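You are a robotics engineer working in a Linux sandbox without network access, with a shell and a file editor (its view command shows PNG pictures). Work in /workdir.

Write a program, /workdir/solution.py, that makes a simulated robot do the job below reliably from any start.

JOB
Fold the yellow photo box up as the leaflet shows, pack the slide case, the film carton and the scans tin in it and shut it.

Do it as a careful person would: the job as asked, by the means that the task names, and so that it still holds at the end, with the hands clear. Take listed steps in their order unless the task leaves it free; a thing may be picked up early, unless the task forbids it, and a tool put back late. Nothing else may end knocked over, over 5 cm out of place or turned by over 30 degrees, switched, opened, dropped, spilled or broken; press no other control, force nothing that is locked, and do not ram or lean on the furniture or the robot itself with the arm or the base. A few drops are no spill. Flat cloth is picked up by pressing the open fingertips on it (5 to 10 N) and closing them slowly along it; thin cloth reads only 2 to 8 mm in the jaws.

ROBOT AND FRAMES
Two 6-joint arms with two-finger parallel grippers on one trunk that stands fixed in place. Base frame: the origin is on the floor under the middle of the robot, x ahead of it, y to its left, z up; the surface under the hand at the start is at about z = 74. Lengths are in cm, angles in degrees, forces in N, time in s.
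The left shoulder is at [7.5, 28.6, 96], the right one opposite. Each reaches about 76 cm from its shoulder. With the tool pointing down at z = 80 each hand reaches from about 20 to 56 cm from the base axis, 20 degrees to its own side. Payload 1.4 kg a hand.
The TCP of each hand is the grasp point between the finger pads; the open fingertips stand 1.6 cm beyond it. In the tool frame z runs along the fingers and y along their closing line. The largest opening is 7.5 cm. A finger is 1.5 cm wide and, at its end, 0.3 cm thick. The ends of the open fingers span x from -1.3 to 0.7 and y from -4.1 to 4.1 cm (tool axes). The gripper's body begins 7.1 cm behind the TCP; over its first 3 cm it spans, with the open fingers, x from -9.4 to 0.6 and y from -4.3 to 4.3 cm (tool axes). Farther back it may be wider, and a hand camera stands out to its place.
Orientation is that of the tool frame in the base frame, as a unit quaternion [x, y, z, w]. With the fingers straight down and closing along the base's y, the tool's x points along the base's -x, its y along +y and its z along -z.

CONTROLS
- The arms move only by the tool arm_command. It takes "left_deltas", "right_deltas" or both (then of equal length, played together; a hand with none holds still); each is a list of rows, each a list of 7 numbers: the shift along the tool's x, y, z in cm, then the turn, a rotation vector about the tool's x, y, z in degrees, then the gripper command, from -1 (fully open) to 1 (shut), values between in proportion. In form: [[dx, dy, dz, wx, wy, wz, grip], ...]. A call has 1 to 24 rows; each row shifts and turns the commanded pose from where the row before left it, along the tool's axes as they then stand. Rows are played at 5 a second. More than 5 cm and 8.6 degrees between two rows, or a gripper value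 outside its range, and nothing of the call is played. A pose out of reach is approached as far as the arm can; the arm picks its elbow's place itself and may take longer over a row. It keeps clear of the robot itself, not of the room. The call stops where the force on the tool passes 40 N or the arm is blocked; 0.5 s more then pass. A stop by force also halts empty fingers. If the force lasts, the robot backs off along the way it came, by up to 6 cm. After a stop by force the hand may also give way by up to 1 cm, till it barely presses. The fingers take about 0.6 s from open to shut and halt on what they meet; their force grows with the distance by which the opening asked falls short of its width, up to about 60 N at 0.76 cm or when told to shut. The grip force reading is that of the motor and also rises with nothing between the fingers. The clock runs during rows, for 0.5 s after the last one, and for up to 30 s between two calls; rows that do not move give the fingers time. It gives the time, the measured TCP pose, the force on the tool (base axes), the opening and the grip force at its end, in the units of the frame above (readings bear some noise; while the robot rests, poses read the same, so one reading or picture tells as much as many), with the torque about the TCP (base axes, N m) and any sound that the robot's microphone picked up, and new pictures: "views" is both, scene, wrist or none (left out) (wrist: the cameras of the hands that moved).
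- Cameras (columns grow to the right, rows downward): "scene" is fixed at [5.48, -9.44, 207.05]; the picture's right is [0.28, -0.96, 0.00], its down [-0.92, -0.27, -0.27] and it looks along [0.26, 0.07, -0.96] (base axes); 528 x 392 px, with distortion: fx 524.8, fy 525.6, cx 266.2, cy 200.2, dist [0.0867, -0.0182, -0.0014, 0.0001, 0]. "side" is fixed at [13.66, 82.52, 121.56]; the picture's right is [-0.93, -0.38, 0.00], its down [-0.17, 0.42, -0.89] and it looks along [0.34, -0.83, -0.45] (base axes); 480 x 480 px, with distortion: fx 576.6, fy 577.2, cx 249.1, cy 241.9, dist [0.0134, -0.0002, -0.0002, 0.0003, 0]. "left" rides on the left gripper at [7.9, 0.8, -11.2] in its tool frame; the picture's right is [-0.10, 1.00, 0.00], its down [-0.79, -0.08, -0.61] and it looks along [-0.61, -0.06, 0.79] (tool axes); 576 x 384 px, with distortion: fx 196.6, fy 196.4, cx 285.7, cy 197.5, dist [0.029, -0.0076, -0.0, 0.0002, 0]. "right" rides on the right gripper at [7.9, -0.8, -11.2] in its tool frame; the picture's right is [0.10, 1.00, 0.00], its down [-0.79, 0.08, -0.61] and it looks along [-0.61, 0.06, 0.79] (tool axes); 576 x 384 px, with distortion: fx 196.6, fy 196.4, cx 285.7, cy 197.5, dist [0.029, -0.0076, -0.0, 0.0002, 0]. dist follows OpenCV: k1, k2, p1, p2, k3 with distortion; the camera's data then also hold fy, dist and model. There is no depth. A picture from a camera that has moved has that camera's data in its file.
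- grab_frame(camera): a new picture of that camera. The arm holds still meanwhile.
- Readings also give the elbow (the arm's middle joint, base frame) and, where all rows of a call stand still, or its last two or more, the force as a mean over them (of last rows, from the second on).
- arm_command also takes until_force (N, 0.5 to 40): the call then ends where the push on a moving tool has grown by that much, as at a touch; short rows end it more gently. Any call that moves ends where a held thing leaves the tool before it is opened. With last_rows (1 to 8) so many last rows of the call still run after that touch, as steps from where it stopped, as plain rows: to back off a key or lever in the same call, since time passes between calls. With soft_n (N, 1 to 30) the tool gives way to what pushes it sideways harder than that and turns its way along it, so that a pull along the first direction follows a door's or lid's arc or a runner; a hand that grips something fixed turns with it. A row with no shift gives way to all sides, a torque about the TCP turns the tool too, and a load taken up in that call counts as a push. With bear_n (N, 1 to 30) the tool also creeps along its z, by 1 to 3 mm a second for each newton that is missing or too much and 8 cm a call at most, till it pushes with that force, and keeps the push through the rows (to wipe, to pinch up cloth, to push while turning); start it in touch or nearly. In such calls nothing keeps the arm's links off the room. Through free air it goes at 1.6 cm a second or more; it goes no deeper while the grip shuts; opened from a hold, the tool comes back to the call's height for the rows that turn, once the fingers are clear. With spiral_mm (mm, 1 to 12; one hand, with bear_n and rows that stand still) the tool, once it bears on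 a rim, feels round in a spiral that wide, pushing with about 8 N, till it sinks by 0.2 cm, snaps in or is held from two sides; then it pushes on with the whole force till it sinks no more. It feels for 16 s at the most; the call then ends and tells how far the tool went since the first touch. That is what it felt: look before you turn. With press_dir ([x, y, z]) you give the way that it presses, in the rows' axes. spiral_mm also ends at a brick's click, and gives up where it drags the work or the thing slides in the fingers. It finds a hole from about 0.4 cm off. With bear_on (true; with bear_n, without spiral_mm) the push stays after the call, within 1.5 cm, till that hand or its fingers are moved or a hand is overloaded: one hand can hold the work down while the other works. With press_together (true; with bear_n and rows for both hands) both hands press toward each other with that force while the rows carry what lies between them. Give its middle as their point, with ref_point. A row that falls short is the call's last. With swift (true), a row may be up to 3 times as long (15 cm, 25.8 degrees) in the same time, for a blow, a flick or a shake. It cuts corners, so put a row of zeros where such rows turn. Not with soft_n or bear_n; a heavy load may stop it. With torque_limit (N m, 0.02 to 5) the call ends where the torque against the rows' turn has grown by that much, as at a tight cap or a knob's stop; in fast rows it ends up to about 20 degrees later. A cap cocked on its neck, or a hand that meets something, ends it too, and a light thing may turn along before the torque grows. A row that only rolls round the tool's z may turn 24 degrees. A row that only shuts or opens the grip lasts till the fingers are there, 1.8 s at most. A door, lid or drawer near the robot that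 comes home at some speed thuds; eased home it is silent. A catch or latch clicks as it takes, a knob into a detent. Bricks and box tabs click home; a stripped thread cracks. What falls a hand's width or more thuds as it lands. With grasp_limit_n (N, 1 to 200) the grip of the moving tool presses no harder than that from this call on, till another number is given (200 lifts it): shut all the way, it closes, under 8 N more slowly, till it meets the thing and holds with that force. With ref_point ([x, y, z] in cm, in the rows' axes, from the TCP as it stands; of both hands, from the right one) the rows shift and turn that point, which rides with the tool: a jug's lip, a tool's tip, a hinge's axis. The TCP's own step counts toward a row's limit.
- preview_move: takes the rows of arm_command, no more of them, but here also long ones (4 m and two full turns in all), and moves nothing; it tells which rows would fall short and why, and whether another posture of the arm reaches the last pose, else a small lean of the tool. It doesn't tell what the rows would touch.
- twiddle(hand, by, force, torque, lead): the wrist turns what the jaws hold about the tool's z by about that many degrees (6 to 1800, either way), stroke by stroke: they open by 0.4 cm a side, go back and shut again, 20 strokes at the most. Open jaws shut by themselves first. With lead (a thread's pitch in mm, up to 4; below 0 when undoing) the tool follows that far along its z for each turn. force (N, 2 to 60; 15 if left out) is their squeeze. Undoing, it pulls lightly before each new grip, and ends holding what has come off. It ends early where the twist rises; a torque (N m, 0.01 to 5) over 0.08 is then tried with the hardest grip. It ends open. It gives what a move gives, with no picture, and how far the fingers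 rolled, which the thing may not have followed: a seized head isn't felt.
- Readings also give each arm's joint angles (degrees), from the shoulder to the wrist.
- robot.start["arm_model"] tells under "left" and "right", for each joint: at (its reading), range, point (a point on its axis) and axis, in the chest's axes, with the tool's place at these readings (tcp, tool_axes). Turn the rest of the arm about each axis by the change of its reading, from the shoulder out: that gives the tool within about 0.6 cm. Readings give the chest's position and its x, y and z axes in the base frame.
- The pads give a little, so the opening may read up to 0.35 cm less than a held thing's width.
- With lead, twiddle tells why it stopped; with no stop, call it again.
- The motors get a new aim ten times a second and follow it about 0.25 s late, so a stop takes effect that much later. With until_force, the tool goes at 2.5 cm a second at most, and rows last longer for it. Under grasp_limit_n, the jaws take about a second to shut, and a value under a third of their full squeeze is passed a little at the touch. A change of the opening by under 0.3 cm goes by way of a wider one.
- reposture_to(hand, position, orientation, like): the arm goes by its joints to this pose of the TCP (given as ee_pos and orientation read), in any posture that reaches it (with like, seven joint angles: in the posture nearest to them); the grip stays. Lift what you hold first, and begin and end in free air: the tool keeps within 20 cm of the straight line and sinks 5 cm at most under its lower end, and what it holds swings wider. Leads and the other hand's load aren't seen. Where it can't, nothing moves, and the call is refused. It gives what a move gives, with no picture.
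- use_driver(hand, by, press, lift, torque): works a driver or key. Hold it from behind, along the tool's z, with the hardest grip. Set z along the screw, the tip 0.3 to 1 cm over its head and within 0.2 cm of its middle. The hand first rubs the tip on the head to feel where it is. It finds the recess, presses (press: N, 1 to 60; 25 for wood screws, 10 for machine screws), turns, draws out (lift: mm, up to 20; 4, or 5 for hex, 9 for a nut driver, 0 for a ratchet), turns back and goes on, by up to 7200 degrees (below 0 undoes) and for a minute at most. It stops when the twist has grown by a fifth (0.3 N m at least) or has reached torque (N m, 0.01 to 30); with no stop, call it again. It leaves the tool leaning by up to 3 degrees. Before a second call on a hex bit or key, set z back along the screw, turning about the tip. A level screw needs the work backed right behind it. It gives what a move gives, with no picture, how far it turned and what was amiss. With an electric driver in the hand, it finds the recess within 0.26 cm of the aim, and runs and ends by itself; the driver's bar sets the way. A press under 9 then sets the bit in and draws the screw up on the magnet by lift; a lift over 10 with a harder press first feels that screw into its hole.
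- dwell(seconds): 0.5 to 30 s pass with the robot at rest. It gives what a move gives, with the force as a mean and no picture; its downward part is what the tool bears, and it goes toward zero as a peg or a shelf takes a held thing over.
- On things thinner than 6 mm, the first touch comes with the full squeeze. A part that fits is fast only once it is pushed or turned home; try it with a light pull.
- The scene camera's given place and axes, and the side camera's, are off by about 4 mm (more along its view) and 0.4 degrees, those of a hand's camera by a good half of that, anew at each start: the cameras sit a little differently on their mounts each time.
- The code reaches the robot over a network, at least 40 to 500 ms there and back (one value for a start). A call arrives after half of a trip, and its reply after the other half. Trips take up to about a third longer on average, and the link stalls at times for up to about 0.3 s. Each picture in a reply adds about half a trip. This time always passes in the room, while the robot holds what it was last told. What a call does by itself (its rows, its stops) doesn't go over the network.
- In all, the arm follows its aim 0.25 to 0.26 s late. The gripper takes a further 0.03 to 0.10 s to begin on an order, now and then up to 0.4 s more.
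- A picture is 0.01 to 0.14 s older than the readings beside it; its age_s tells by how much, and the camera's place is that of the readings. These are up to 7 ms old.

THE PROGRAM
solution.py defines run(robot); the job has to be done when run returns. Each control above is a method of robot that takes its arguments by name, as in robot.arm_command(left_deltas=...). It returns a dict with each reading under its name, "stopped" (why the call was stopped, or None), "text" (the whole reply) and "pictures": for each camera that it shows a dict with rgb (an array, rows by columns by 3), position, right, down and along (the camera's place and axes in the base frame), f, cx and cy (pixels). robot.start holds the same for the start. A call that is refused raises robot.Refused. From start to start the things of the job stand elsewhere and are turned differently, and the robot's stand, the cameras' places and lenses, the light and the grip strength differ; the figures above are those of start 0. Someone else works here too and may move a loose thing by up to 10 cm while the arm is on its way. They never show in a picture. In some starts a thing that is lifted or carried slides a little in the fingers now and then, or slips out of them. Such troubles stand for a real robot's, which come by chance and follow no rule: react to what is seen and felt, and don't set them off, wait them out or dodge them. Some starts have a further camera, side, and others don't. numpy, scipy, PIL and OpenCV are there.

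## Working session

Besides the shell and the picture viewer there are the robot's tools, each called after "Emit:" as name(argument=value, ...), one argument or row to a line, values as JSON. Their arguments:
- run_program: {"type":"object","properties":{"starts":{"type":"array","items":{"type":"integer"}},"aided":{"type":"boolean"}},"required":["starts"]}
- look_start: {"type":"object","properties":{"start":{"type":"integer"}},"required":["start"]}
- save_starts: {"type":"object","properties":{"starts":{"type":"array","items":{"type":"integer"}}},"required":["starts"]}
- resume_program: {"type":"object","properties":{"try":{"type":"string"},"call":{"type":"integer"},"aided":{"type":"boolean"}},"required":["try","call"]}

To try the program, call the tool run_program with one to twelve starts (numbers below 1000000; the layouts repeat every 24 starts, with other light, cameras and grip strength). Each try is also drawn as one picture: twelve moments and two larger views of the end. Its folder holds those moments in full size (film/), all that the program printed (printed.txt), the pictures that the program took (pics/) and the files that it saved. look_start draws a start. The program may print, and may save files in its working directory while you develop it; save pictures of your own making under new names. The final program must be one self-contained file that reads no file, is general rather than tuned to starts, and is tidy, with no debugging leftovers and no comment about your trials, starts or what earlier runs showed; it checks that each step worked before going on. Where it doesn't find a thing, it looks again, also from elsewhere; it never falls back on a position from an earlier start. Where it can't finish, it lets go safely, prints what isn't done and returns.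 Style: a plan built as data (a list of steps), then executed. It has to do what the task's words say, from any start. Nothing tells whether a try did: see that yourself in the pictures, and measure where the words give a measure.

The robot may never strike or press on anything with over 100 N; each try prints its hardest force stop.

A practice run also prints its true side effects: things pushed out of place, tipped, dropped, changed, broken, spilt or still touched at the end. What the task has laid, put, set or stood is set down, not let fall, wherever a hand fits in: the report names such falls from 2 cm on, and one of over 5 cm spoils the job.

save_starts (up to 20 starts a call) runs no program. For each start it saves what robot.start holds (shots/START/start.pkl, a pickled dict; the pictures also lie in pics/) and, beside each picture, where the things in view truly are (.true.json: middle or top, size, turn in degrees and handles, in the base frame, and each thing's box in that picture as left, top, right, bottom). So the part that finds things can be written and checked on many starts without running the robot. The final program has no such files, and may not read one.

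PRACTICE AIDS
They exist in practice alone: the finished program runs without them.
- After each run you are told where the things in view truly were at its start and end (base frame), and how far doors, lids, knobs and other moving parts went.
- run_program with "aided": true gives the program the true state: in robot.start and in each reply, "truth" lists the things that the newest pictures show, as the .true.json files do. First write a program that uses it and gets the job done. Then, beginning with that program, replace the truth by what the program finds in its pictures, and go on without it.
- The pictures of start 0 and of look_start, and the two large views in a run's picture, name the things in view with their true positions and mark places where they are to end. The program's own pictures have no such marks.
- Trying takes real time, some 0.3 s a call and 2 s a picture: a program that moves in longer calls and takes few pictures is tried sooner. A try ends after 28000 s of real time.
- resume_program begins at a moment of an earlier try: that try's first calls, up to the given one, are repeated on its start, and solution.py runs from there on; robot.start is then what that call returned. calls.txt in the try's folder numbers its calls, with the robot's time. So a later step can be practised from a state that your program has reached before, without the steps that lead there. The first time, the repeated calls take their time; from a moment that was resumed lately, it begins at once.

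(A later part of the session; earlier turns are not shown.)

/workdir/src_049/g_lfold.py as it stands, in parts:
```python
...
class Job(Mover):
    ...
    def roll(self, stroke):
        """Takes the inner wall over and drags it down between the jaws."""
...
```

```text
truly, at the start (base frame, cm): yellow photo box middle [47.8, 16.6, 74.1], turned -1.0 degrees; slide case middle [68.3, -18.2, 75.1], turned 107.0 degrees; yellow photo box inside top [47.8, 16.7, 74.3], turned -1.0 degrees; film carton middle [34.5, -28.1, 75.9], turned -120.0 degrees; scans tin middle [49.2, -24.0, 74.9], turned -55.0 degrees; yellow photo box left front ear middle [36.4, 6.4, 74.1], turned to -0.0 degrees (shut 90.0, open 0.0); yellow photo box left side middle [36.5, 16.7, 74.1], turned to -0.0 degrees (shut 90.0, open 0.0); yellow photo box front wall middle [47.7, 6.2, 74.1], turned to -0.0 degrees (shut 90.0, open 0.0); yellow photo box wall top middle [47.7, 3.2, 74.1], turned to -0.0 degrees (shut 90.0, open 0.0); yellow photo box left back ear middle [36.6, 26.9, 74.1], turned to 0.0 degrees (shut 90.0, open 0.0); yellow photo box inner wall middle [47.7, 0.3, 74.1], turned to -0.0 degrees (shut 90.0, open 0.0); yellow photo box back wall middle [47.9, 26.9, 74.1], turned to -0.0 degrees (shut 90.0, open 0.0); yellow photo box left lid wing middle [37.8, 37.1, 74.1], turned to 0.0 degrees (shut 90.0, open 0.0); yellow photo box right front ear middle [59.0, 6.2, 74.1], turned to -0.0 degrees (shut 90.0, open 0.0); yellow photo box right side middle [59.1, 16.5, 74.1], turned to -0.0 degrees (shut 90.0, open 0.0); yellow photo box lid middle [48.0, 36.7, 74.1], turned to 0.0 degrees (shut 90.0, open 0.0)
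truly, at the end (base frame, cm): yellow photo box middle [37.4, 5.1, 74.1], turned 1.0 degrees; slide case middle [33.6, 5.1, 75.4], turned -88.0 degrees; yellow photo box inside top [37.4, 5.3, 74.3], turned 1.0 degrees; film carton middle [41.1, 8.6, 76.2], turned -180.0 degrees; scans tin middle [41.2, 2.8, 75.2], turned 35.0 degrees; yellow photo box left back ear middle [31.6, 12.4, 76.8], turned to 89.5 degrees (shut 90.0, open 0.0); yellow photo box back wall middle [37.4, 12.9, 76.8], turned to 88.4 degrees (shut 90.0, open 0.0); yellow photo box right back ear middle [43.1, 12.5, 76.8], turned to 89.5 degrees (shut 90.0, open 0.0); yellow photo box left lid wing middle [29.4, 5.5, 77.2], turned to 93.3 degrees (shut 90.0, open 0.0); yellow photo box lid middle [37.4, 5.8, 79.2], turned to 93.5 degrees (shut 90.0, open 0.0); yellow photo box left side middle [28.8, 5.1, 76.8], turned to 89.5 degrees (shut 90.0, open 0.0)
truly, parts that move: yellow photo box left front ear turns from 90 (shut) to 0 (open) degrees: -0 at the start, -8.4 to 171.9 on the way, 89.6 at the end; yellow photo box left side turns from 90 (shut) to 0 (open) degrees: -0 at the start, -0 to 140.6 on the way, 89.5 at the end; yellow photo box front wall turns from 90 (shut) to 0 (open) degrees: -0 at the start, -0.3 to 90.6 on the way, 89.6 at the end; yellow photo box wall top turns from 90 (shut) to 0 (open) degrees: -0 at the start, -0.4 to 80.1 on the way, 78.6 at the end; yellow photo box left back ear turns from 90 (shut) to 0 (open) degrees: 0 at the start, -8.5 to 163.5 on the way, 89.5 at the end; yellow photo box inner wall turns from 90 (shut) to 0 (open) degrees: -0 at the start, -0.1 to 124.6 on the way, 100.5 at the end; yellow photo box back wall turns from 90 (shut) to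 0 (open) degrees: -0 at the start, -1.4 to 90.5 on the way, 88.4 at the end; yellow photo box left lid wing turns from 90 (shut) to 0 (open) degrees: 0 at the start, 0 to 163.3 on the way, 93.3 at the end
The box is folded, packed and shut.

start 38: the program ran to its end; ended at 987 s after 522 calls; force stops 1, the hardest at 46 N; side effects: none; picture: runs/049_start38/film.png
truly, at the start (base frame, cm): yellow photo box middle [35.3, 20.9, 74.1], turned 19.0 degrees; slide case middle [37.1, -9.5, 75.1], turned 15.0 degrees; yellow photo box inside top [35.3, 21.1, 74.3], turned 19.0 degrees; film carton middle [28.4, -6.2, 75.9], turned -72.0 degrees; scans tin middle [29.6, -21.6, 74.9], turned 98.0 degrees; yellow photo box left side middle [24.6, 17.3, 74.1], turned to -0.0 degrees (shut 90.0, open 0.0); yellow photo box inner wall middle [40.6, 5.6, 74.1], turned to -0.0 degrees (shut 90.0, open 0.0); yellow photo box left front ear middle [28.0, 7.6, 74.1], turned to -0.0 degrees (shut 90.0, open 0.0); yellow photo box wall top middle [39.6, 8.4, 74.1], turned to -0.0 degrees (shut 90.0, open 0.0); yellow photo box left back ear middle [21.3, 27.0, 74.1], turned to 0.0 degrees (shut 90.0, open 0.0); yellow photo box front wall middle [38.7, 11.2, 74.1], turned to -0.0 degrees (shut 90.0, open 0.0); yellow photo box back wall middle [32.0, 30.7, 74.1], turned to -0.0 degrees (shut 90.0, open 0.0); yellow photo box right side middle [46.0, 24.6, 74.1], turned to -0.0 degrees (shut 90.0, open 0.0); yellow photo box left lid wing middle [19.0, 37.0, 74.1], turned to 0.0 degrees (shut 90.0, open 0.0); yellow photo box right front ear middle [49.3, 14.9, 74.1], turned to -0.0 degrees (shut 90.0, open 0.0); yellow photo box right back ear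 middle [42.7, 34.3, 74.1], turned to 0.0 degrees (shut 90.0, open 0.0)
truly, at the end (base frame, cm): yellow photo box middle [34.8, 7.8, 74.1], turned 6.0 degrees; slide case middle [31.1, 7.8, 75.4], turned 97.0 degrees; yellow photo box inside top [34.7, 7.9, 74.3], turned 6.0 degrees; film carton middle [38.0, 11.8, 76.2], turned -173.0 degrees; scans tin middle [38.7, 5.8, 75.2], turned 74.0 degrees; yellow photo box left back ear middle [28.3, 14.4, 76.8], turned to 90.6 degrees (shut 90.0, open 0.0); yellow photo box back wall middle [33.9, 15.5, 76.8], turned to 88.0 degrees (shut 90.0, open 0.0); yellow photo box right back ear middle [39.6, 15.7, 76.8], turned to 89.5 degrees (shut 90.0, open 0.0); yellow photo box lid middle [34.7, 8.4, 79.1], turned to 94.6 degrees (shut 90.0, open 0.0); yellow photo box left lid wing middle [26.6, 7.3, 77.1], turned to 91.4 degrees (shut 90.0, open 0.0); yellow photo box left side middle [26.2, 6.8, 76.8], turned to 89.7 degrees (shut 90.0, open 0.0); yellow photo box right lid wing middle [42.6, 9.1, 77.1], turned to 97.1 degrees (shut 90.0, open 0.0); yellow photo box right side middle [43.4, 8.7, 76.8], turned to 89.7 degrees (shut 90.0, open 0.0)
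truly, parts that move: yellow photo box left side turns from 90 (shut) to 0 (open) degrees: -0 at the start, -0 to 146.7 on the way, 89.7 at the end; yellow photo box inner wall turns from 90 (shut) to 0 (open) degrees: -0 at the start, -0 to 123.8 on the way, 100.4 at the end; yellow photo box left front ear turns from 90 (shut) to 0 (open) degrees: -0 at the start, -27.9 to 172 on the way, 89.6 at the end; yellow photo box wall top turns from 90 (shut) to 0 (open) degrees: -0 at the start, -1 to 80.4 on the way, 78.7 at the end; yellow photo box left back ear turns from 90 (shut) to 0 (open) degrees: 0 at the start, -27.9 to 170.5 on the way, 90.6 at the end; yellow photo box front wall turns from 90 (shut) to 0 (open) degrees: -0 at the start, -0.3 to 90.6 on the way, 89.6 at the end; yellow photo box back wall turns from 90 (shut) to 0 (open) degrees: -0 at the start, -1.4 to 90.5 on the way, 88 at the end; yellow photo box right side turns from 90 (shut) to 0 (open) degrees: -0 at the start, -0 to 150.1 on the way, 89.7 at the end
The box is folded, packed and shut.

start 40: the program ran to its end; ended at 965 s after 456 calls; force stops 1, the hardest at 46 N; side effects: none; picture: runs/049_start40/film.png
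truly, at the start (base frame, cm): yellow photo box middle [39.2, 21.5, 74.1], turned 17.0 degrees; slide case middle [53.7, -16.6, 75.1], turned -8.0 degrees; yellow photo box inside top [39.1, 21.7, 74.3], turned 17.0 degrees; film carton middle [54.4, -0.7, 75.9], turned 60.0 degrees; scans tin middle [35.3, -4.1, 74.9], turned 85.0 degrees; yellow photo box front wall middle [42.2, 11.6, 74.1], turned to -0.0 degrees (shut 90.0, open 0.0); yellow photo box left side middle [28.4, 18.2, 74.1], turned to -0.0 degrees (shut 90.0, open 0.0); yellow photo box left front ear middle [31.4, 8.4, 74.1], turned to -0.0 degrees (shut 90.0, open 0.0); yellow photo box wall top middle [43.1, 8.8, 74.1], turned to -0.0 degrees (shut 90.0, open 0.0); yellow photo box inner wall middle [43.9, 5.9, 74.1], turned to -0.0 degrees (shut 90.0, open 0.0); yellow photo box back wall middle [36.2, 31.4, 74.1], turned to -0.0 degrees (shut 90.0, open 0.0); yellow photo box left back ear middle [25.4, 28.0, 74.1], turned to 0.0 degrees (shut 90.0, open 0.0); yellow photo box right side middle [50.0, 24.8, 74.1], turned to -0.0 degrees (shut 90.0, open 0.0); yellow photo box right front ear middle [53.0, 15.0, 74.1], turned to -0.0 degrees (shut 90.0, open 0.0); yellow photo box right back ear middle [47.0, 34.6, 74.1], turned to 0.0 degrees (shut 90.0, open 0.0); yellow photo box lid middle [33.3, 40.8, 74.1], turned to 0.0 degrees (shut 90.0, open 0.0)
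truly, at the end (base frame, cm): yellow photo box middle [33.4, 7.6, 74.1], turned 9.0 degrees; slide case middle [30.1, 7.1, 75.4], turned 99.0 degrees; yellow photo box inside top [33.4, 7.7, 74.3], turned 9.0 degrees; film carton middle [36.2, 11.6, 76.2], turned 9.0 degrees; scans tin middle [37.7, 6.1, 75.2], turned -115.0 degrees; yellow photo box back wall middle [32.2, 15.2, 76.8], turned to 88.8 degrees (shut 90.0, open 0.0); yellow photo box left back ear middle [26.6, 13.8, 76.8], turned to 91.3 degrees (shut 90.0, open 0.0); yellow photo box right back ear middle [37.9, 15.7, 76.8], turned to 89.5 degrees (shut 90.0, open 0.0); yellow photo box lid middle [33.3, 8.2, 79.1], turned to 93.8 degrees (shut 90.0, open 0.0); yellow photo box left lid wing middle [25.3, 6.6, 77.1], turned to 92.0 degrees (shut 90.0, open 0.0); yellow photo box left side middle [24.9, 6.2, 76.8], turned to 89.7 degrees (shut 90.0, open 0.0); yellow photo box right lid wing middle [41.3, 9.2, 77.1], turned to 95.0 degrees (shut 90.0, open 0.0); yellow photo box right side middle [42.0, 8.9, 76.8], turned to 89.6 degrees (shut 90.0, open 0.0)
truly, parts that move: yellow photo box front wall turns from 90 (shut) to 0 (open) degrees: -0 at the start, -0.2 to 90.6 on the way, 89.6 at the end; yellow photo box left side turns from 90 (shut) to 0 (open) degrees: -0 at the start, -0 to 141.3 on the way, 89.7 at the end; yellow photo box left front ear turns from 90 (shut) to 0 (open) degrees: -0 at the start, -13.5 to 171.1 on the way, 89.6 at the end; yellow photo box wall top turns from 90 (shut) to 0 (open) degrees: -0 at the start, -0.7 to 80.7 on the way, 78.3 at the end; yellow photo box inner wall turns from 90 (shut) to 0 (open) degrees: -0 at the start, -0.1 to 126.3 on the way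, 100.7 at the end; yellow photo box back wall turns from 90 (shut) to 0 (open) degrees: -0 at the start, -1.2 to 90.6 on the way, 88.8 at the end; yellow photo box left back ear turns from 90 (shut) to 0 (open) degrees: 0 at the start, -13.5 to 171.2 on the way, 91.3 at the end; yellow photo box right side turns from 90 (shut) to 0 (open) degrees: -0 at the start, -0 to 143.7 on the way, 89.6 at the end
The box is folded, packed and shut.

start 41: the program ran to its end; ended at 1122 s after 517 calls; force stops 0; side effects: none; picture: runs/049_start41/film.png
truly, at the start (base frame, cm): yellow photo box middle [32.7, 4.5, 74.1], turned -7.0 degrees; slide case middle [33.1, -20.9, 75.1], turned 145.0 degrees; yellow photo box inside top [32.8, 4.7, 74.3], turned -7.0 degrees; film carton middle [45.0, -25.2, 75.9], turned -173.0 degrees; scans tin middle [29.0, -31.4, 74.9], turned -120.0 degrees; yellow photo box left side middle [21.5, 5.9, 74.1], turned to -0.0 degrees (shut 90.0, open 0.0); yellow photo box front wall middle [31.5, -5.7, 74.1], turned to -0.0 degrees (shut 90.0, open 0.0); yellow photo box left front ear middle [20.3, -4.3, 74.1], turned to -0.0 degrees (shut 90.0, open 0.0); yellow photo box wall top middle [31.1, -8.7, 74.1], turned to -0.0 degrees (shut 90.0, open 0.0); yellow photo box inner wall middle [30.7, -11.6, 74.1], turned to -0.0 degrees (shut 90.0, open 0.0); yellow photo box back wall middle [34.0, 14.8, 74.1], turned to -0.0 degrees (shut 90.0, open 0.0); yellow photo box left back ear middle [22.8, 16.1, 74.1], turned to 0.0 degrees (shut 90.0, open 0.0); yellow photo box right side middle [44.0, 3.1, 74.1], turned to -0.0 degrees (shut 90.0, open 0.0); yellow photo box right front ear middle [42.7, -7.1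, 74.1], turned to -0.0 degrees (shut 90.0, open 0.0); yellow photo box right back ear middle [45.2, 13.3, 74.1], turned to 0.0 degrees (shut 90.0, open 0.0); yellow photo box lid middle [35.2, 24.5, 74.1], turned to 0.0 degrees (shut 90.0, open 0.0)
truly, at the end (base frame, cm): yellow photo box middle [36.8, 4.4, 74.1], turned 5.0 degrees; slide case middle [33.0, 4.6, 75.4], turned -84.0 degrees; yellow photo box inside top [36.8, 4.6, 74.3], turned 5.0 degrees; film carton middle [39.8, 8.3, 76.2], turned -175.0 degrees; scans tin middle [40.6, 2.9, 75.2], turned -22.0 degrees; yellow photo box left back ear middle [30.5, 11.1, 76.8], turned to 92.9 degrees (shut 90.0, open 0.0); yellow photo box back wall middle [36.1, 12.1, 76.8], turned to 89.2 degrees (shut 90.0, open 0.0); yellow photo box right back ear middle [41.9, 12.2, 76.8], turned to 89.6 degrees (shut 90.0, open 0.0); yellow photo box lid middle [36.8, 5.0, 79.1], turned to 93.4 degrees (shut 90.0, open 0.0); yellow photo box left lid wing middle [28.7, 4.0, 77.1], turned to 92.1 degrees (shut 90.0, open 0.0); yellow photo box left side middle [28.2, 3.6, 76.8], turned to 89.7 degrees (shut 90.0, open 0.0)
truly, parts that move: yellow photo box left side turns from 90 (shut) to 0 (open) degrees: -0 at the start, -0 to 138 on the way, 89.7 at the end; yellow photo box front wall turns from 90 (shut) to 0 (open) degrees: -0 at the start, -0.2 to 93.3 on the way, 89.6 at the end; yellow photo box left front ear turns from 90 (shut) to 0 (open) degrees: -0 at the start, -6.9 to 172 on the way, 89.6 at the end; yellow photo box wall top turns from 90 (shut) to 0 (open) degrees: -0 at the start, -0.5 to 81.9 on the way, 80.1 at the end; yellow photo box inner wall turns from 90 (shut) to 0 (open) degrees: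 -0 at the start, -0 to 121.1 on the way, 99 at the end; yellow photo box back wall turns from 90 (shut) to 0 (open) degrees: -0 at the start, -1.4 to 90.6 on the way, 89.2 at the end; yellow photo box left back ear turns from 90 (shut) to 0 (open) degrees: 0 at the start, -6.9 to 169.1 on the way, 92.9 at the end; yellow photo box right side turns from 90 (shut) to 0 (open) degrees: -0 at the start, -0 to 140.4 on the way, 89.6 at the end
The box is folded, packed and shut.

start 42: the program ran to its end; ended at 981 s after 480 calls; force stops 2, the hardest at 48 N; side effects: none; picture: runs/049_start42/film.png
truly, at the start (base frame, cm): yellow photo box middle [40.5, 17.7, 74.1], turned 36.0 degrees; slide case middle [43.7, -16.5, 75.1], turned 167.0 degrees; yellow photo box inside top [40.4, 17.9, 74.3], turned 36.0 degrees; film carton middle [56.8, 0.4, 75.9], turned -1.0 degrees; scans tin middle [54.5, -15.1, 74.9], turned 2.0 degrees; yellow photo box left side middle [31.4, 11.1, 74.1], turned to -0.0 degrees (shut 90.0, open 0.0); yellow photo box left back ear middle [25.3, 19.4, 74.1], turned to 0.0 degrees (shut 90.0, open 0.0); yellow photo box back wall middle [34.4, 26.1, 74.1], turned to -0.0 degrees (shut 90.0, open 0.0); yellow photo box left front ear middle [37.4, 2.8, 74.1], turned to -0.0 degrees (shut 90.0, open 0.0); yellow photo box left lid wing middle [20.2, 28.3, 74.1], turned to 0.0 degrees (shut 90.0, open 0.0); yellow photo box lid middle [28.7, 34.0, 74.1], turned to -0.0 degrees (shut 90.0, open 0.0); yellow photo box front wall middle [46.6, 9.4, 74.1], turned to -0.0 degrees (shut 90.0, open 0.0); yellow photo box wall top middle [48.3, 7.0, 74.1], turned to -0.0 degrees (shut 90.0, open 0.0); yellow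 photo box right side middle [49.7, 24.4, 74.1], turned to -0.0 degrees (shut 90.0, open 0.0); yellow photo box right back ear middle [43.6, 32.7, 74.1], turned to 0.0 degrees (shut 90.0, open 0.0); yellow photo box inner wall middle [50.1, 4.6, 74.1], turned to -0.0 degrees (shut 90.0, open 0.0)
truly, at the end (base frame, cm): yellow photo box middle [38.4, 3.4, 74.1], turned 6.0 degrees; slide case middle [34.9, 2.8, 75.4], turned -84.0 degrees; yellow photo box inside top [38.3, 3.5, 74.3], turned 6.0 degrees; film carton middle [41.4, 7.0, 76.2], turned 6.0 degrees; scans tin middle [42.6, 1.4, 75.2], turned 7.0 degrees; yellow photo box left back ear middle [31.9, 9.9, 76.8], turned to 93.3 degrees (shut 90.0, open 0.0); yellow photo box back wall middle [37.5, 11.0, 76.8], turned to 88.6 degrees (shut 90.0, open 0.0); yellow photo box right back ear middle [43.3, 11.3, 76.8], turned to 89.5 degrees (shut 90.0, open 0.0); yellow photo box left front ear middle [33.4, -4.6, 76.8], turned to 89.6 degrees (shut 90.0, open 0.0); yellow photo box wall top middle [39.1, -4.0, 79.5], turned to 82.7 degrees (shut 90.0, open 0.0); yellow photo box lid middle [38.3, 4.0, 79.1], turned to 94.0 degrees (shut 90.0, open 0.0); yellow photo box left lid wing middle [30.2, 2.9, 77.1], turned to 92.0 degrees (shut 90.0, open 0.0)
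truly, parts that move: yellow photo box left side turns from 90 (shut) to 0 (open) degrees: -0 at the start, -0 to 147.2 on the way, 89.8 at the end; yellow photo box left back ear turns from 90 (shut) to 0 (open) degrees: 0 at the start, -31.1 to 171.7 on the way, 93.3 at the end; yellow photo box back wall turns from 90 (shut) to 0 (open) degrees: -0 at the start, -1.2 to 90.6 on the way, 88.6 at the end; yellow photo box left front ear turns from 90 (shut) to 0 (open) degrees: -0 at the start, -31 to 172 on the way, 89.6 at the end; yellow photo box left lid wing turns from 90 (shut) to 0 (open) degrees: 0 at the start, 0 to 160.7 on the way, 92 at the end; yellow photo box lid turns from 90 (shut) to 0 (open) degrees: -0 at the start, -1.1 to 94 on the way, 94 at the end; yellow photo box front wall turns from 90 (shut) to 0 (open) degrees: -0 at the start, -0.2 to 90.6 on the way, 89.5 at the end; yellow photo box wall top turns from 90 (shut) to 0 (open) degrees: -0 at the start, -0.6 to 92.9 on the way, 82.7 at the end
The box is folded, packed and shut.

start 43: the program ran to its end; ended at 1026 s after 509 calls; force stops 1, the hardest at 44 N; side effects: none; picture: runs/049_start43/film.png
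truly, at the start (base frame, cm): yellow photo box middle [31.5, 26.5, 74.1], turned -20.0 degrees; slide case middle [45.9, -14.9, 75.1], turned 17.0 degrees; yellow photo box inside top [31.6, 26.6, 74.3], turned -20.0 degrees; film carton middle [29.2, -4.6, 75.9], turned -76.0 degrees; scans tin middle [54.0, -3.5, 74.9], turned -31.0 degrees; yellow photo box front wall middle [28.0, 16.8, 74.1], turned to -0.0 degrees (shut 90.0, open 0.0); yellow photo box right front ear middle [38.6, 13.0, 74.1], turned to -0.0 degrees (shut 90.0, open 0.0); yellow photo box right side middle [42.1, 22.6, 74.1], turned to -0.0 degrees (shut 90.0, open 0.0); yellow photo box wall top middle [26.9, 14.0, 74.1], turned to -0.0 degrees (shut 90.0, open 0.0); yellow photo box inner wall middle [25.9, 11.2, 74.1], turned to -0.0 degrees (shut 90.0, open 0.0); yellow photo box back wall middle [35.1, 36.2, 74.1], turned to -0.0 degrees (shut 90.0, open 0.0); yellow photo box right back ear middle [45.7, 32.2, 74.1], turned to 0.0 degrees (shut 90.0, open 0.0); yellow photo box left front ear middle [17.4, 20.8, 74.1], turned to -0.0 degrees (shut 90.0, open 0.0); yellow photo box left side middle [20.9, 30.4, 74.1], turned to -0.0 degrees (shut 90.0, open 0.0); yellow photo box left back ear middle [24.5, 40.0, 74.1], turned to 0.0 degrees (shut 90.0, open 0.0); yellow photo box lid middle [38.5, 45.4, 74.1], turned to 0.0 degrees (shut 90.0, open 0.0)
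truly, at the end (base frame, cm): yellow photo box middle [35.8, 5.0, 74.1], turned 4.0 degrees; slide case middle [32.0, 5.1, 75.4], turned 95.0 degrees; yellow photo box inside top [35.8, 5.2, 74.3], turned 4.0 degrees; film carton middle [38.6, 8.3, 76.2], turned -176.0 degrees; scans tin middle [39.6, 2.5, 75.2], turned 35.0 degrees; yellow photo box left back ear middle [29.5, 11.9, 76.8], turned to 89.5 degrees (shut 90.0, open 0.0); yellow photo box back wall middle [35.2, 12.7, 76.8], turned to 88.8 degrees (shut 90.0, open 0.0); yellow photo box right back ear middle [41.0, 12.8, 76.8], turned to 89.5 degrees (shut 90.0, open 0.0); yellow photo box lid middle [35.8, 5.6, 79.1], turned to 93.8 degrees (shut 90.0, open 0.0); yellow photo box left lid wing middle [27.7, 4.8, 77.1], turned to 92.5 degrees (shut 90.0, open 0.0); leaflet middle [65.2, 33.3, 87.3], turned -75.0 degrees; yellow photo box left side middle [27.2, 4.4, 76.8], turned to 89.6 degrees (shut 90.0, open 0.0)
truly, parts that move: yellow photo box front wall turns from 90 (shut) to 0 (open) degrees: -0 at the start, -0.3 to 90.6 on the way, 89.5 at the end; yellow photo box right front ear turns from 90 (shut) to 0 (open) degrees: -0 at the start, -11.9 to 170.5 on the way, 89.6 at the end; yellow photo box right side turns from 90 (shut) to 0 (open) degrees: -0 at the start, -0 to 140.4 on the way, 89.6 at the end; yellow photo box wall top turns from 90 (shut) to 0 (open) degrees: -0 at the start, -0.8 to 89.4 on the way, 87.7 at the end; yellow photo box inner wall turns from 90 (shut) to 0 (open) degrees: -0 at the start, -0 to 108.7 on the way, 91.5 at the end; yellow photo box back wall turns from 90 (shut) to 0 (open) degrees: -0 at the start, -1.2 to 90.6 on the way, 88.8 at the end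; yellow photo box right back ear turns from 90 (shut) to 0 (open) degrees: 0 at the start, -11.8 to 160.4 on the way, 89.5 at the end; yellow photo box left front ear turns from 90 (shut) to 0 (open) degrees: -0 at the start, -9.1 to 172 on the way, 89.6 at the end
The box is folded, packed and shut.

start 44: the program ran to its end; ended at 1138 s after 493 calls; force stops 1, the hardest at 40 N; side effects: none; picture: runs/049_start44/film.png
truly, at the start (base frame, cm): yellow photo box middle [27.5, 11.8, 74.1], turned 0.0 degrees; slide case middle [32.0, -23.7, 75.1], turned -46.0 degrees; yellow photo box inside top [27.5, 12.0, 74.3], turned 0.0 degrees; film carton middle [47.7, 2.4, 75.9], turned 19.0 degrees; scans tin middle [51.7, -17.2, 74.9], turned 168.0 degrees; yellow photo box back wall middle [27.5, 22.2, 74.1], turned to -0.0 degrees (shut 90.0, open 0.0); yellow photo box inner wall middle [27.5, -4.4, 74.1], turned to -0.0 degrees (shut 90.0, open 0.0); yellow photo box right side middle [38.8, 11.8, 74.1], turned to -0.0 degrees (shut 90.0, open 0.0); yellow photo box right back ear middle [38.8, 22.1, 74.1], turned to 0.0 degrees (shut 90.0, open 0.0); yellow photo box wall top middle [27.5, -1.5, 74.1], turned to -0.0 degrees (shut 90.0, open 0.0); yellow photo box front wall middle [27.5, 1.5, 74.1], turned to -0.0 degrees (shut 90.0, open 0.0); yellow photo box left side middle [16.2, 11.8, 74.1], turned to -0.0 degrees (shut 90.0, open 0.0); yellow photo box left back ear middle [16.2, 22.1, 74.1], turned to 0.0 degrees (shut 90.0, open 0.0); yellow photo box lid middle [27.5, 32.0, 74.1], turned to 0.0 degrees (shut 90.0, open 0.0); yellow photo box left front ear middle [16.2, 1.6, 74.1], turned to -0.0 degrees (shut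 90.0, open 0.0); yellow photo box right front ear middle [38.8, 1.6, 74.1], turned to -0.0 degrees (shut 90.0, open 0.0)
truly, at the end (base frame, cm): yellow photo box middle [38.2, 2.8, 74.1], turned 2.0 degrees; slide case middle [34.4, 2.9, 75.4], turned 93.0 degrees; yellow photo box inside top [38.2, 2.9, 74.3], turned 2.0 degrees; film carton middle [41.5, 6.3, 76.2], turned -179.0 degrees; scans tin middle [41.8, 0.2, 75.2], turned -69.0 degrees; yellow photo box left back ear middle [32.2, 9.7, 76.8], turned to 93.1 degrees (shut 90.0, open 0.0); yellow photo box back wall middle [37.9, 10.5, 76.8], turned to 88.4 degrees (shut 90.0, open 0.0); yellow photo box right back ear middle [43.6, 10.3, 76.8], turned to 89.5 degrees (shut 90.0, open 0.0); yellow photo box left front ear middle [32.7, -4.8, 76.8], turned to 89.6 degrees (shut 90.0, open 0.0); yellow photo box wall top middle [38.4, -4.6, 79.5], turned to 79.4 degrees (shut 90.0, open 0.0); yellow photo box left lid wing middle [30.0, 2.9, 77.1], turned to 92.4 degrees (shut 90.0, open 0.0); yellow photo box lid middle [38.1, 3.4, 79.1], turned to 94.2 degrees (shut 90.0, open 0.0); yellow photo box left side middle [29.5, 2.5, 76.8], turned to 89.8 degrees (shut 90.0, open 0.0)
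truly, parts that move: yellow photo box back wall turns from 90 (shut) to 0 (open) degrees: -0 at the start, -1.3 to 90.6 on the way, 88.4 at the end; yellow photo box inner wall turns from 90 (shut) to 0 (open) degrees: -0 at the start, -0.1 to 113.2 on the way, 99.7 at the end; yellow photo box right side turns from 90 (shut) to 0 (open) degrees: -0 at the start, -0 to 144.8 on the way, 89.6 at the end; yellow photo box right back ear turns from 90 (shut) to 0 (open) degrees: 0 at the start, -23.8 to 157.3 on the way, 89.5 at the end; yellow photo box wall top turns from 90 (shut) to 0 (open) degrees: -0 at the start, -1 to 80.7 on the way, 79.4 at the end; yellow photo box front wall turns from 90 (shut) to 0 (open) degrees: -0 at the start, -0.5 to 90.6 on the way, 89.6 at the end; yellow photo box left side turns from 90 (shut) to 0 (open) degrees: -0 at the start, -0 to 141.2 on the way, 89.8 at the end; yellow photo box left back ear turns from 90 (shut) to 0 (open) degrees: 0 at the start, -13.6 to 167.4 on the way, 93.1 at the end
The box is folded, packed and shut.

start 47: the program ran to its end; ended at 1166 s after 541 calls; force stops 1, the hardest at 44 N; side effects: none; picture: runs/049_start47/film.png
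truly, at the start (base frame, cm): yellow photo box middle [32.5, -0.8, 74.1], turned 14.0 degrees; slide case middle [56.9, -18.8, 75.1], turned -174.0 degrees; yellow photo box inside top [32.5, -0.6, 74.3], turned 14.0 degrees; film carton middle [47.0, -29.1, 75.9], turned 121.0 degrees; scans tin middle [26.2, -26.0, 74.9], turned 128.0 degrees; yellow photo box back wall middle [30.1, 9.2, 74.1], turned to -0.0 degrees (shut 90.0, open 0.0); yellow photo box left back ear middle [19.1, 6.5, 74.1], turned to 0.0 degrees (shut 90.0, open 0.0); yellow photo box left side middle [21.5, -3.5, 74.1], turned to -0.0 degrees (shut 90.0, open 0.0); yellow photo box lid middle [27.7, 18.8, 74.1], turned to 0.0 degrees (shut 90.0, open 0.0); yellow photo box left lid wing middle [17.7, 16.6, 74.1], turned to 0.0 degrees (shut 90.0, open 0.0); yellow photo box front wall middle [35.0, -10.8, 74.1], turned to -0.0 degrees (shut 90.0, open 0.0); yellow photo box right back ear middle [41.0, 11.9, 74.1], turned to 0.0 degrees (shut 90.0, open 0.0); yellow photo box right side middle [43.5, 1.9, 74.1], turned to -0.0 degrees (shut 90.0, open 0.0); yellow photo box left front ear middle [24.0, -13.4, 74.1], turned to -0.0 degrees (shut 90.0, open 0.0); yellow photo box wall top middle [35.7, -13.7, 74.1], turned to -0.0 degrees (shut 90.0, open 0.0); yellow photo box right lid wing middle [37.6, 21.5, 74.1], turned to 0.0 degrees (shut 90.0, open 0.0)
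truly, at the end (base frame, cm): yellow photo box middle [33.4, 7.4, 74.1], turned 3.0 degrees; slide case middle [29.7, 7.3, 75.4], turned -86.0 degrees; yellow photo box inside top [33.4, 7.6, 74.3], turned 3.0 degrees; film carton middle [36.5, 10.9, 76.2], turned -176.0 degrees; scans tin middle [37.1, 5.2, 75.2], turned 130.0 degrees; yellow photo box left back ear middle [27.2, 14.4, 76.8], turned to 89.6 degrees (shut 90.0, open 0.0); yellow photo box back wall middle [32.9, 15.0, 76.8], turned to 89.6 degrees (shut 90.0, open 0.0); yellow photo box right back ear middle [38.7, 15.1, 76.8], turned to 89.6 degrees (shut 90.0, open 0.0); yellow photo box lid middle [33.4, 7.9, 79.1], turned to 93.0 degrees (shut 90.0, open 0.0); yellow photo box left lid wing middle [25.3, 7.2, 77.1], turned to 92.2 degrees (shut 90.0, open 0.0); yellow photo box left side middle [24.8, 6.9, 76.8], turned to 89.6 degrees (shut 90.0, open 0.0); yellow photo box right lid wing middle [41.5, 8.2, 77.1], turned to 92.3 degrees (shut 90.0, open 0.0); yellow photo box right side middle [42.1, 7.9, 76.8], turned to 89.6 degrees (shut 90.0, open 0.0)
truly, parts that move: yellow photo box back wall turns from 90 (shut) to 0 (open) degrees: -0 at the start, -1.4 to 90.5 on the way, 89.6 at the end; yellow photo box left back ear turns from 90 (shut) to 0 (open) degrees: 0 at the start, -6.7 to 159.1 on the way, 89.6 at the end; yellow photo box left side turns from 90 (shut) to 0 (open) degrees: -0 at the start, -0 to 137.9 on the way, 89.6 at the end; yellow photo box lid turns from 90 (shut) to 0 (open) degrees: 0 at the start, -0.9 to 93 on the way, 93 at the end; yellow photo box left lid wing turns from 90 (shut) to 0 (open) degrees: 0 at the start, 0 to 161 on the way, 92.2 at the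 end; yellow photo box front wall turns from 90 (shut) to 0 (open) degrees: -0 at the start, -0.2 to 90.6 on the way, 89.6 at the end; yellow photo box right back ear turns from 90 (shut) to 0 (open) degrees: 0 at the start, -27.9 to 152.2 on the way, 89.6 at the end; yellow photo box right side turns from 90 (shut) to 0 (open) degrees: -0 at the start, -0 to 146.6 on the way, 89.6 at the end
The box is folded, packed and shut.

start 57: the program ran to its end; ended at 574 s after 306 calls; force stops 12, the hardest at 62 N; side effects: none; picture: runs/049_start57/film.png
truly, at the start (base frame, cm): yellow photo box middle [42.8, 5.9, 74.1], turned -11.0 degrees; slide case middle [33.7, -19.0, 75.1], turned -135.0 degrees; yellow photo box inside top [42.8, 6.1, 74.3], turned -11.0 degrees; film carton middle [52.1, -31.5, 75.9], turned 178.0 degrees; scans tin middle [42.9, -29.9, 74.9], turned 93.0 degrees; yellow photo box left side middle [31.7, 8.2, 74.1], turned to -0.0 degrees (shut 90.0, open 0.0); yellow photo box left front ear middle [29.6, -1.9, 74.1], turned to -0.0 degrees (shut 90.0, open 0.0); yellow photo box left back ear middle [33.7, 18.2, 74.1], turned to 0.0 degrees (shut 90.0, open 0.0); yellow photo box front wall middle [40.7, -4.2, 74.1], turned to -0.0 degrees (shut 90.0, open 0.0); yellow photo box wall top middle [40.1, -7.1, 74.1], turned to -0.0 degrees (shut 90.0, open 0.0); yellow photo box inner wall middle [39.5, -10.0, 74.1], turned to -0.0 degrees (shut 90.0, open 0.0); yellow photo box back wall middle [44.8, 16.1, 74.1], turned to -0.0 degrees (shut 90.0, open 0.0); yellow photo box left lid wing middle [36.8, 28.0, 74.1], turned to 0.0 degrees (shut 90.0, open 0.0); yellow photo box right side middle [53.9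, 3.7, 74.1], turned to -0.0 degrees (shut 90.0, open 0.0); yellow photo box right front ear middle [51.8, -6.4, 74.1], turned to -0.0 degrees (shut 90.0, open 0.0); yellow photo box lid middle [46.8, 25.7, 74.1], turned to 0.0 degrees (shut 90.0, open 0.0)
truly, at the end (base frame, cm): yellow photo box middle [37.7, 5.1, 74.1], turned 0.0 degrees; slide case middle [31.1, -30.4, 75.1], turned 179.0 degrees; yellow photo box inside top [37.7, 5.2, 74.3], turned 0.0 degrees; film carton middle [52.1, -31.5, 75.9], turned 178.0 degrees; scans tin middle [42.9, -29.9, 74.9], turned 93.0 degrees; yellow photo box lid flap middle [37.6, 34.5, 74.2], turned to -0.1 degrees (shut 90.0, open 0.0); yellow photo box left lid wing middle [27.4, 25.5, 74.2], turned to 0.9 degrees (shut 90.0, open 0.0); yellow photo box lid middle [37.6, 25.2, 74.2], turned to 0.0 degrees (shut 90.0, open 0.0); yellow photo box right lid wing middle [47.8, 25.6, 74.2], turned to 1.0 degrees (shut 90.0, open 0.0); yellow photo box left back ear middle [31.2, 12.1, 77.4], turned to 95.0 degrees (shut 90.0, open 0.0); yellow photo box back wall middle [37.7, 15.4, 74.1], turned to 0.0 degrees (shut 90.0, open 0.0); yellow photo box right back ear middle [43.7, 12.6, 77.1], turned to 86.6 degrees (shut 90.0, open 0.0); yellow photo box inner wall middle [37.7, -7.0, 81.3], turned to 16.0 degrees (shut 90.0, open 0.0); yellow photo box left side middle [28.4, 5.0, 76.7], turned to 75.6 degrees (shut 90.0, open 0.0); yellow photo box wall top middle [37.7, -6.2, 78.5], turned to 9.1 degrees (shut 90.0, open 0.0)
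truly, parts that move: yellow photo box left side turns from 90 (shut) to 0 (open) degrees: -0 at the start, -0 to 141.5 on the way, 75.6 at the end; yellow photo box left front ear turns from 90 (shut) to 0 (open) degrees: -0 at the start, -12.1 to 172 on the way, 77.3 at the end; yellow photo box left back ear turns from 90 (shut) to 0 (open) degrees: 0 at the start, -12.1 to 169.7 on the way, 95 at the end; yellow photo box front wall turns from 90 (shut) to 0 (open) degrees: -0 at the start, -0.2 to 90.4 on the way, 50 at the end; yellow photo box wall top turns from 90 (shut) to 0 (open) degrees: -0 at the start, -4.6 to 25.7 on the way, 9.1 at the end; yellow photo box inner wall turns from 90 (shut) to 0 (open) degrees: -0 at the start, -1.9 to 52 on the way, 16 at the end; yellow photo box back wall turns from 90 (shut) to 0 (open) degrees: -0 at the start, -9.1 to 0.6 on the way, 0 at the end; yellow photo box left lid wing turns from 90 (shut) to 0 (open) degrees: 0 at the start, 0 to 0.9 on the way, 0.9 at the end
Stopped: the box was not seen. Not done: roll the inner wall over the ears; fold the left wing up; fold the right wing up; fold the flap up; fold the back wall up; pack the slide case; pack the film carton; pack the scans tin; shut the lid
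```

```bash
cd /workdir
grep -E '!|RECOVER' runs/049_start30/log.txt | cut -c1-220; echo; grep -E '!|RECOVER|^==' runs/049_start57/log.txt | cut -c1-200
```

```text
176 l a2.2 I[4.0 11.9] r-7 F[-1 -2 -0] g0.0 !left hand out of reach, approached as far as the arm can: row 22 (row 22: the arm would meet the other arm; sh 
* RECOVER ['the left arm cannot get there']
177 r [-4.7 9.7 0.7] F[-1 2 11] g0.0 !right hand out of reach, approached as far as the arm can: row 1 (row 1: the arm would meet the other arm; sho 
178 r [-4.7 9.7 0.7] F[-2 -1 10] g0.0 !right hand out of reach, approached as far as the arm can: row 1 (row 1: the arm would meet the other arm; sho 
188 l a4.7 I[4.0 10.1] r-7 F[-1 0 1] g0.0 !left hand out of reach, approached as far as the arm can: row 24 (row 24: the arm would meet the other arm; sh B=36.3,8.4,7
* RECOVER ['the left arm cannot get there']
189 r [-4.8 9.8 0.7] F[-3 2 12] g0.0 !right hand out of reach, approached as far as the arm can: row 1 (row 1: the arm would meet the other arm; sho 
190 r [-4.8 9.8 0.7] F[-1 1 10] g0.0 !right hand out of reach, approached as far as the arm can: row 1 (row 1: the arm would meet the other arm; sho 
200 l a4.6 I[3.8 10.0] r-7 F[0 0 0] g0.0 !left hand out of reach, approached as far as the arm can: row 23 (row 23: the arm would meet the other arm; sh 
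* RECOVER ['the left arm cannot get there']
201 r [-4.8 9.8 0.7] F[-1 -0 6] g0.0 !right hand out of reach, approached as far as the arm can: row 1 (row 1: the arm would meet the other arm; sho 
202 r [-4.8 9.8 0.8] F[1 3 4] g0.0 !right hand out of reach, approached as far as the arm can: row 1 (row 1: the arm would meet the other arm; sho 
212 l a3.4 I[4.9 12.3] r-7 F[-6 -9 -1] g0.0 !left hand out of reach, approached as far as the arm can: row 23 (row 23: the arm would meet the other arm; sh 
* RECOVER ['the left arm cannot get there']
213 r [-4.7 9.9 0.7] F[-6 -6 8] g0.0 !right hand out of reach, approached as far as the arm can: row 1 (row 1: the arm would meet the other arm; sho 
214 r [-4.7 9.9 0.7] F[-6 -7 6] g0.0 !right hand out of reach, approached as far as the arm can: row 1 (row 1: the arm would meet the other arm; sho 
224 l a2.4 I[4.5 10.9] r-8 F[-1 -0 0] g0.0 !left hand out of reach, approached as far as the arm can: row 23 (row 23: the arm would meet the other arm; sh 
* RECOVER ['the left arm cannot get there']
225 r [-4.8 9.8 0.8] F[0 4 7] g0.0 !right hand out of reach, approached as far as the arm can: row 1 (row 1: the arm would meet the other arm; sho 
226 r [-4.8 9.8 0.8] F[1 4 6] g0.0 !right hand out of reach, approached as far as the arm can: row 1 (row 1: the arm would meet the other arm; sho 
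236 l a2.3 I[5.1 10.7] r-7 F[4 5 1] g0.0 !left hand out of reach, approached as far as the arm can: row 23 (row 23: the arm would meet the other arm; sh B=38.3,7.2,9
* RECOVER ['the left arm cannot get there']
237 r [-3.7 9.6 0.7] F[1 2 2] g0.0 !right hand out of reach, approached as far as the arm can: row 1 (row 1: the arm would meet the other arm; sho 
238 r [-3.8 9.6 0.7] F[1 0 2] g0.0 !right hand out of reach, approached as far as the arm can: row 1 (row 1: the arm would meet the other arm; sho 
325 r a-0.1 I[-0.7 2.1] O[0.2 2.1] r-0 F[3 1 19] g0.9 !heard: click, click LS=89 RS=89 WT=80 IW=100 BW=0 B=34.1,10.2,-4,z74.4,t1
350 l a-0.4 I[-1.6 0.9] O[0.1 2.5] r45 F[0 -0 2] g2.4 !stopped in row 14 (left hand): the force on the tool passed its limit at 41 N (the readings are from after the LBE=95 LW=115
379 l a-0.4 I[-1.0 0.5] O[2.5 3.8] r43 F[-2 -0 4] g4.8 !stopped in row 4 (left hand): the force on the tool passed its limit at 40 N (the readings are from after the  FLAP=1 RW=26 B=33.5,9.8,-6

== fold the left side up call 7 t=3
== fold the right side up call 47 t=91 LS=82
84 l a-0.2 I[-0.6 0.6] O[3.0 3.9] r42 F[-2 -4 10] g4.8 !stopped in row 8 (left hand): the force on the tool passed its limit at 40 N (the readings are from after the  RS=51 B=37.3,3.4,0
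== lift the edge of the inner wall call 112 t=246 LS=81 RS=84
== turn the left back ear in call 135 t=286 LS=81 RS=83 IW=24
== turn the right back ear in call 147 t=311 LS=69 RS=83 LBE=95 IW=24
== turn the left front ear in call 154 t=326 LS=69 RS=68 LBE=95 RBE=88 IW=24
== turn the right front ear in call 168 t=356 LS=66 RS=68 LFE=97 LBE=95 RBE=88 IW=24
== fold the front wall up call 181 t=379 LS=66 RS=67 LFE=97 RFE=94 LBE=95 RBE=88 IW=24
== set the left side upright call 196 t=407 LS=66 RS=67 LFE=97 RFE=94 LBE=95 RBE=88 FW=46 IW=25
== set the right side upright call 208 t=432 LS=82 RS=67 LFE=97 RFE=94 LBE=95 RBE=88 FW=46 IW=25
213 r a-0.1 I[-3.2 9.0] O[2.5 8.4] r-6 F[2 -3 1] g5.7 !stopped in row 6 (right hand): the force on the tool passed its limit at 58 N (the readings are from after the RS=86 RFE=80 FW=16 IW=24 B=37.1,2.
== roll the inner wall over the ears call 214 t=441 LS=82 RS=83 LFE=97 RFE=80 LBE=95 RBE=88 FW=16 IW=24
* RECOVER ['the box has moved']
251 r a-3.1 I[-2.7 4.0] O[-2.1 3.9] r-3 F[3 -2 16] g0.7 !stopped in row 5 (right hand): the force on the tool passed its limit at 47 N (the readings are from after the WT=-5 IW=2 B=39.9,5.5,2,z75.2,t6
253 r a-3.6 I[-2.3 4.5] O[-1.4 4.5] r-2 F[2 -1 16] g0.9 !stopped in row 7 (right hand): the force on the tool passed its limit at 44 N (the readings are from after the LFE=90 FW=90 WT=0 IW=7 B=40.5,5.
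254 r a-3.8 I[-2.1 4.9] O[-1.1 4.8] r-2 F[2 -1 16] g1.0 !stopped in row 6 (right hand): the force on the tool passed its limit at 47 N (the readings are from after the WT=2 IW=8 B=40.6,5.4,4,z76.8,t16
256 r a-4.0 I[-3.1 5.2] O[-2.5 5.1] r-3 F[2 -2 15] g0.6 !stopped in row 4 (right hand): the force on the tool passed its limit at 54 N (the readings are from after the IW=-2 B=40.8,5.8,3,z75.4,t6
258 r a-3.9 I[-2.5 5.1] O[-1.6 5.1] r-0 F[2 -0 12] g0.8 !stopped in row 9 (right hand): the force on the tool passed its limit at 42 N (the readings are from after the LBE=96 WT=5 IW=12 B=41.6,6.0,1,z
259 r a-3.5 I[-2.1 4.8] O[-1.1 4.8] r1 F[1 0 13] g1.0 !stopped in row 7 (right hand): the force on the tool passed its limit at 48 N (the readings are from after the LFE=89 RFE=93 LBE=95 FW=89 IW=19 B
261 r a-3.5 I[-2.1 4.9] O[-1.3 4.8] r-4 F[2 2 14] g0.7 !stopped in row 3 (right hand): the force on the tool passed its limit at 62 N (the readings are from after the LBE=95 IW=13 BW=-2 B=41.6,5.7,0,z
263 r a-3.7 I[-1.7 4.8] O[-0.9 4.7] r-3 F[1 -0 14] g0.8 !stopped in row 8 (right hand): the force on the tool passed its limit at 44 N (the readings are from after the LFE=89 LBE=96 FW=89 WT=9 B=41.7,
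264 r a-3.5 I[-1.7 4.6] O[-0.9 4.5] r-5 F[1 1 12] g0.8 !stopped in row 5 (right hand): the force on the tool passed its limit at 55 N (the readings are from after the LBE=97 IW=17 B=41.7,5.4,0,z78.1,t
265 r a-2.5 I[-2.4 3.3] O[0.3 3.2] r-2 F[-4 -0 16] g2.7 !stopped in row 6 (right hand): the force on the tool passed its limit at 40 N (the readings are from after the LS=77 LFE=82 LBE=111 FW=66 WT=26
* RECOVER ['the tabs of the inner wall have not clicked in']
* RECOVER ['the box was not seen']
* RECOVER ['the box was not seen']
* RECOVER ['the box was not seen']
* RECOVER ['the box was not seen']
* RECOVER ['the box was not seen']
== END call 305 t=574 LS=76 RS=83 LFE=77 RFE=93 LBE=95 RBE=87 FW=50 WT=9 IW=16 BW=0 LID=0 FLAP=-0 LW=1 RW=1
```

```bash
cd /workdir && ls && wc -l src/*.py && cat sm.sh st.sh && ls runs | tail -20
```

```text
dev
dry.py
dry2.py
lf.sh
lg.sh
mk.sh
mo.sh
pics
runs
shots
sm.sh
solution.py
src
src_045
src_046
src_048
src_049
st.sh
start0
tr.py
v
    67 src/a_geom.py
   100 src/b_arm.py
   102 src/c_box.py
   328 src/d_vision.py
   118 src/d_wthings.py
   144 src/e_arms.py
   382 src/f_plan.py
   331 src/g_job.py
   348 src/g_kmove.py
   255 src/g_lfold.py
    61 src/h_run.py
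  2236 total
#!/bin/bash
# sm.sh RUN : summary lines of a run
d=$(ls -d runs/$1 2>/dev/null || ls -d runs/*$1*|tail -1); grep -E '^(==|\*)|!' $d/log.txt | sed -E 's/^(== .* t=[0-9]+) .*/\1/; s/ call / /; s/ (fold|turn) the / /' | cut -c1-${W:-170} | awk '/^==/{printf "%s%s",(p?" ":""),$0;p=1;next}{if(p)print "";p=0;print}END{print ""}'; tail -n 2 $d/printed.txt | cut -c1-200
#!/bin/bash
# st.sh RUN 'step words' [lines] [skip]: log of one step
d=$(ls -d runs/$1 2>/dev/null || ls -d runs/*$1*|tail -1); awk -v w="$2" '/^==/{p=index($0,w)>0} p' $d/log.txt | grep -v -E '^  cost|^\* things' | sed -E 's/ (sl|fi|sc)=[-0-9.,t]+//g' | tail -n +${4:-1} | head -${3:-40} | cut -c1-${W:-140}
048_start25
048_start27
048_start29
048_start32
048_start33
048_start36
048_start39
048_start46
049_start30
049_start31
049_start34
049_start35
049_start38
049_start40
049_start41
049_start42
049_start43
049_start44
049_start47
049_start57
```

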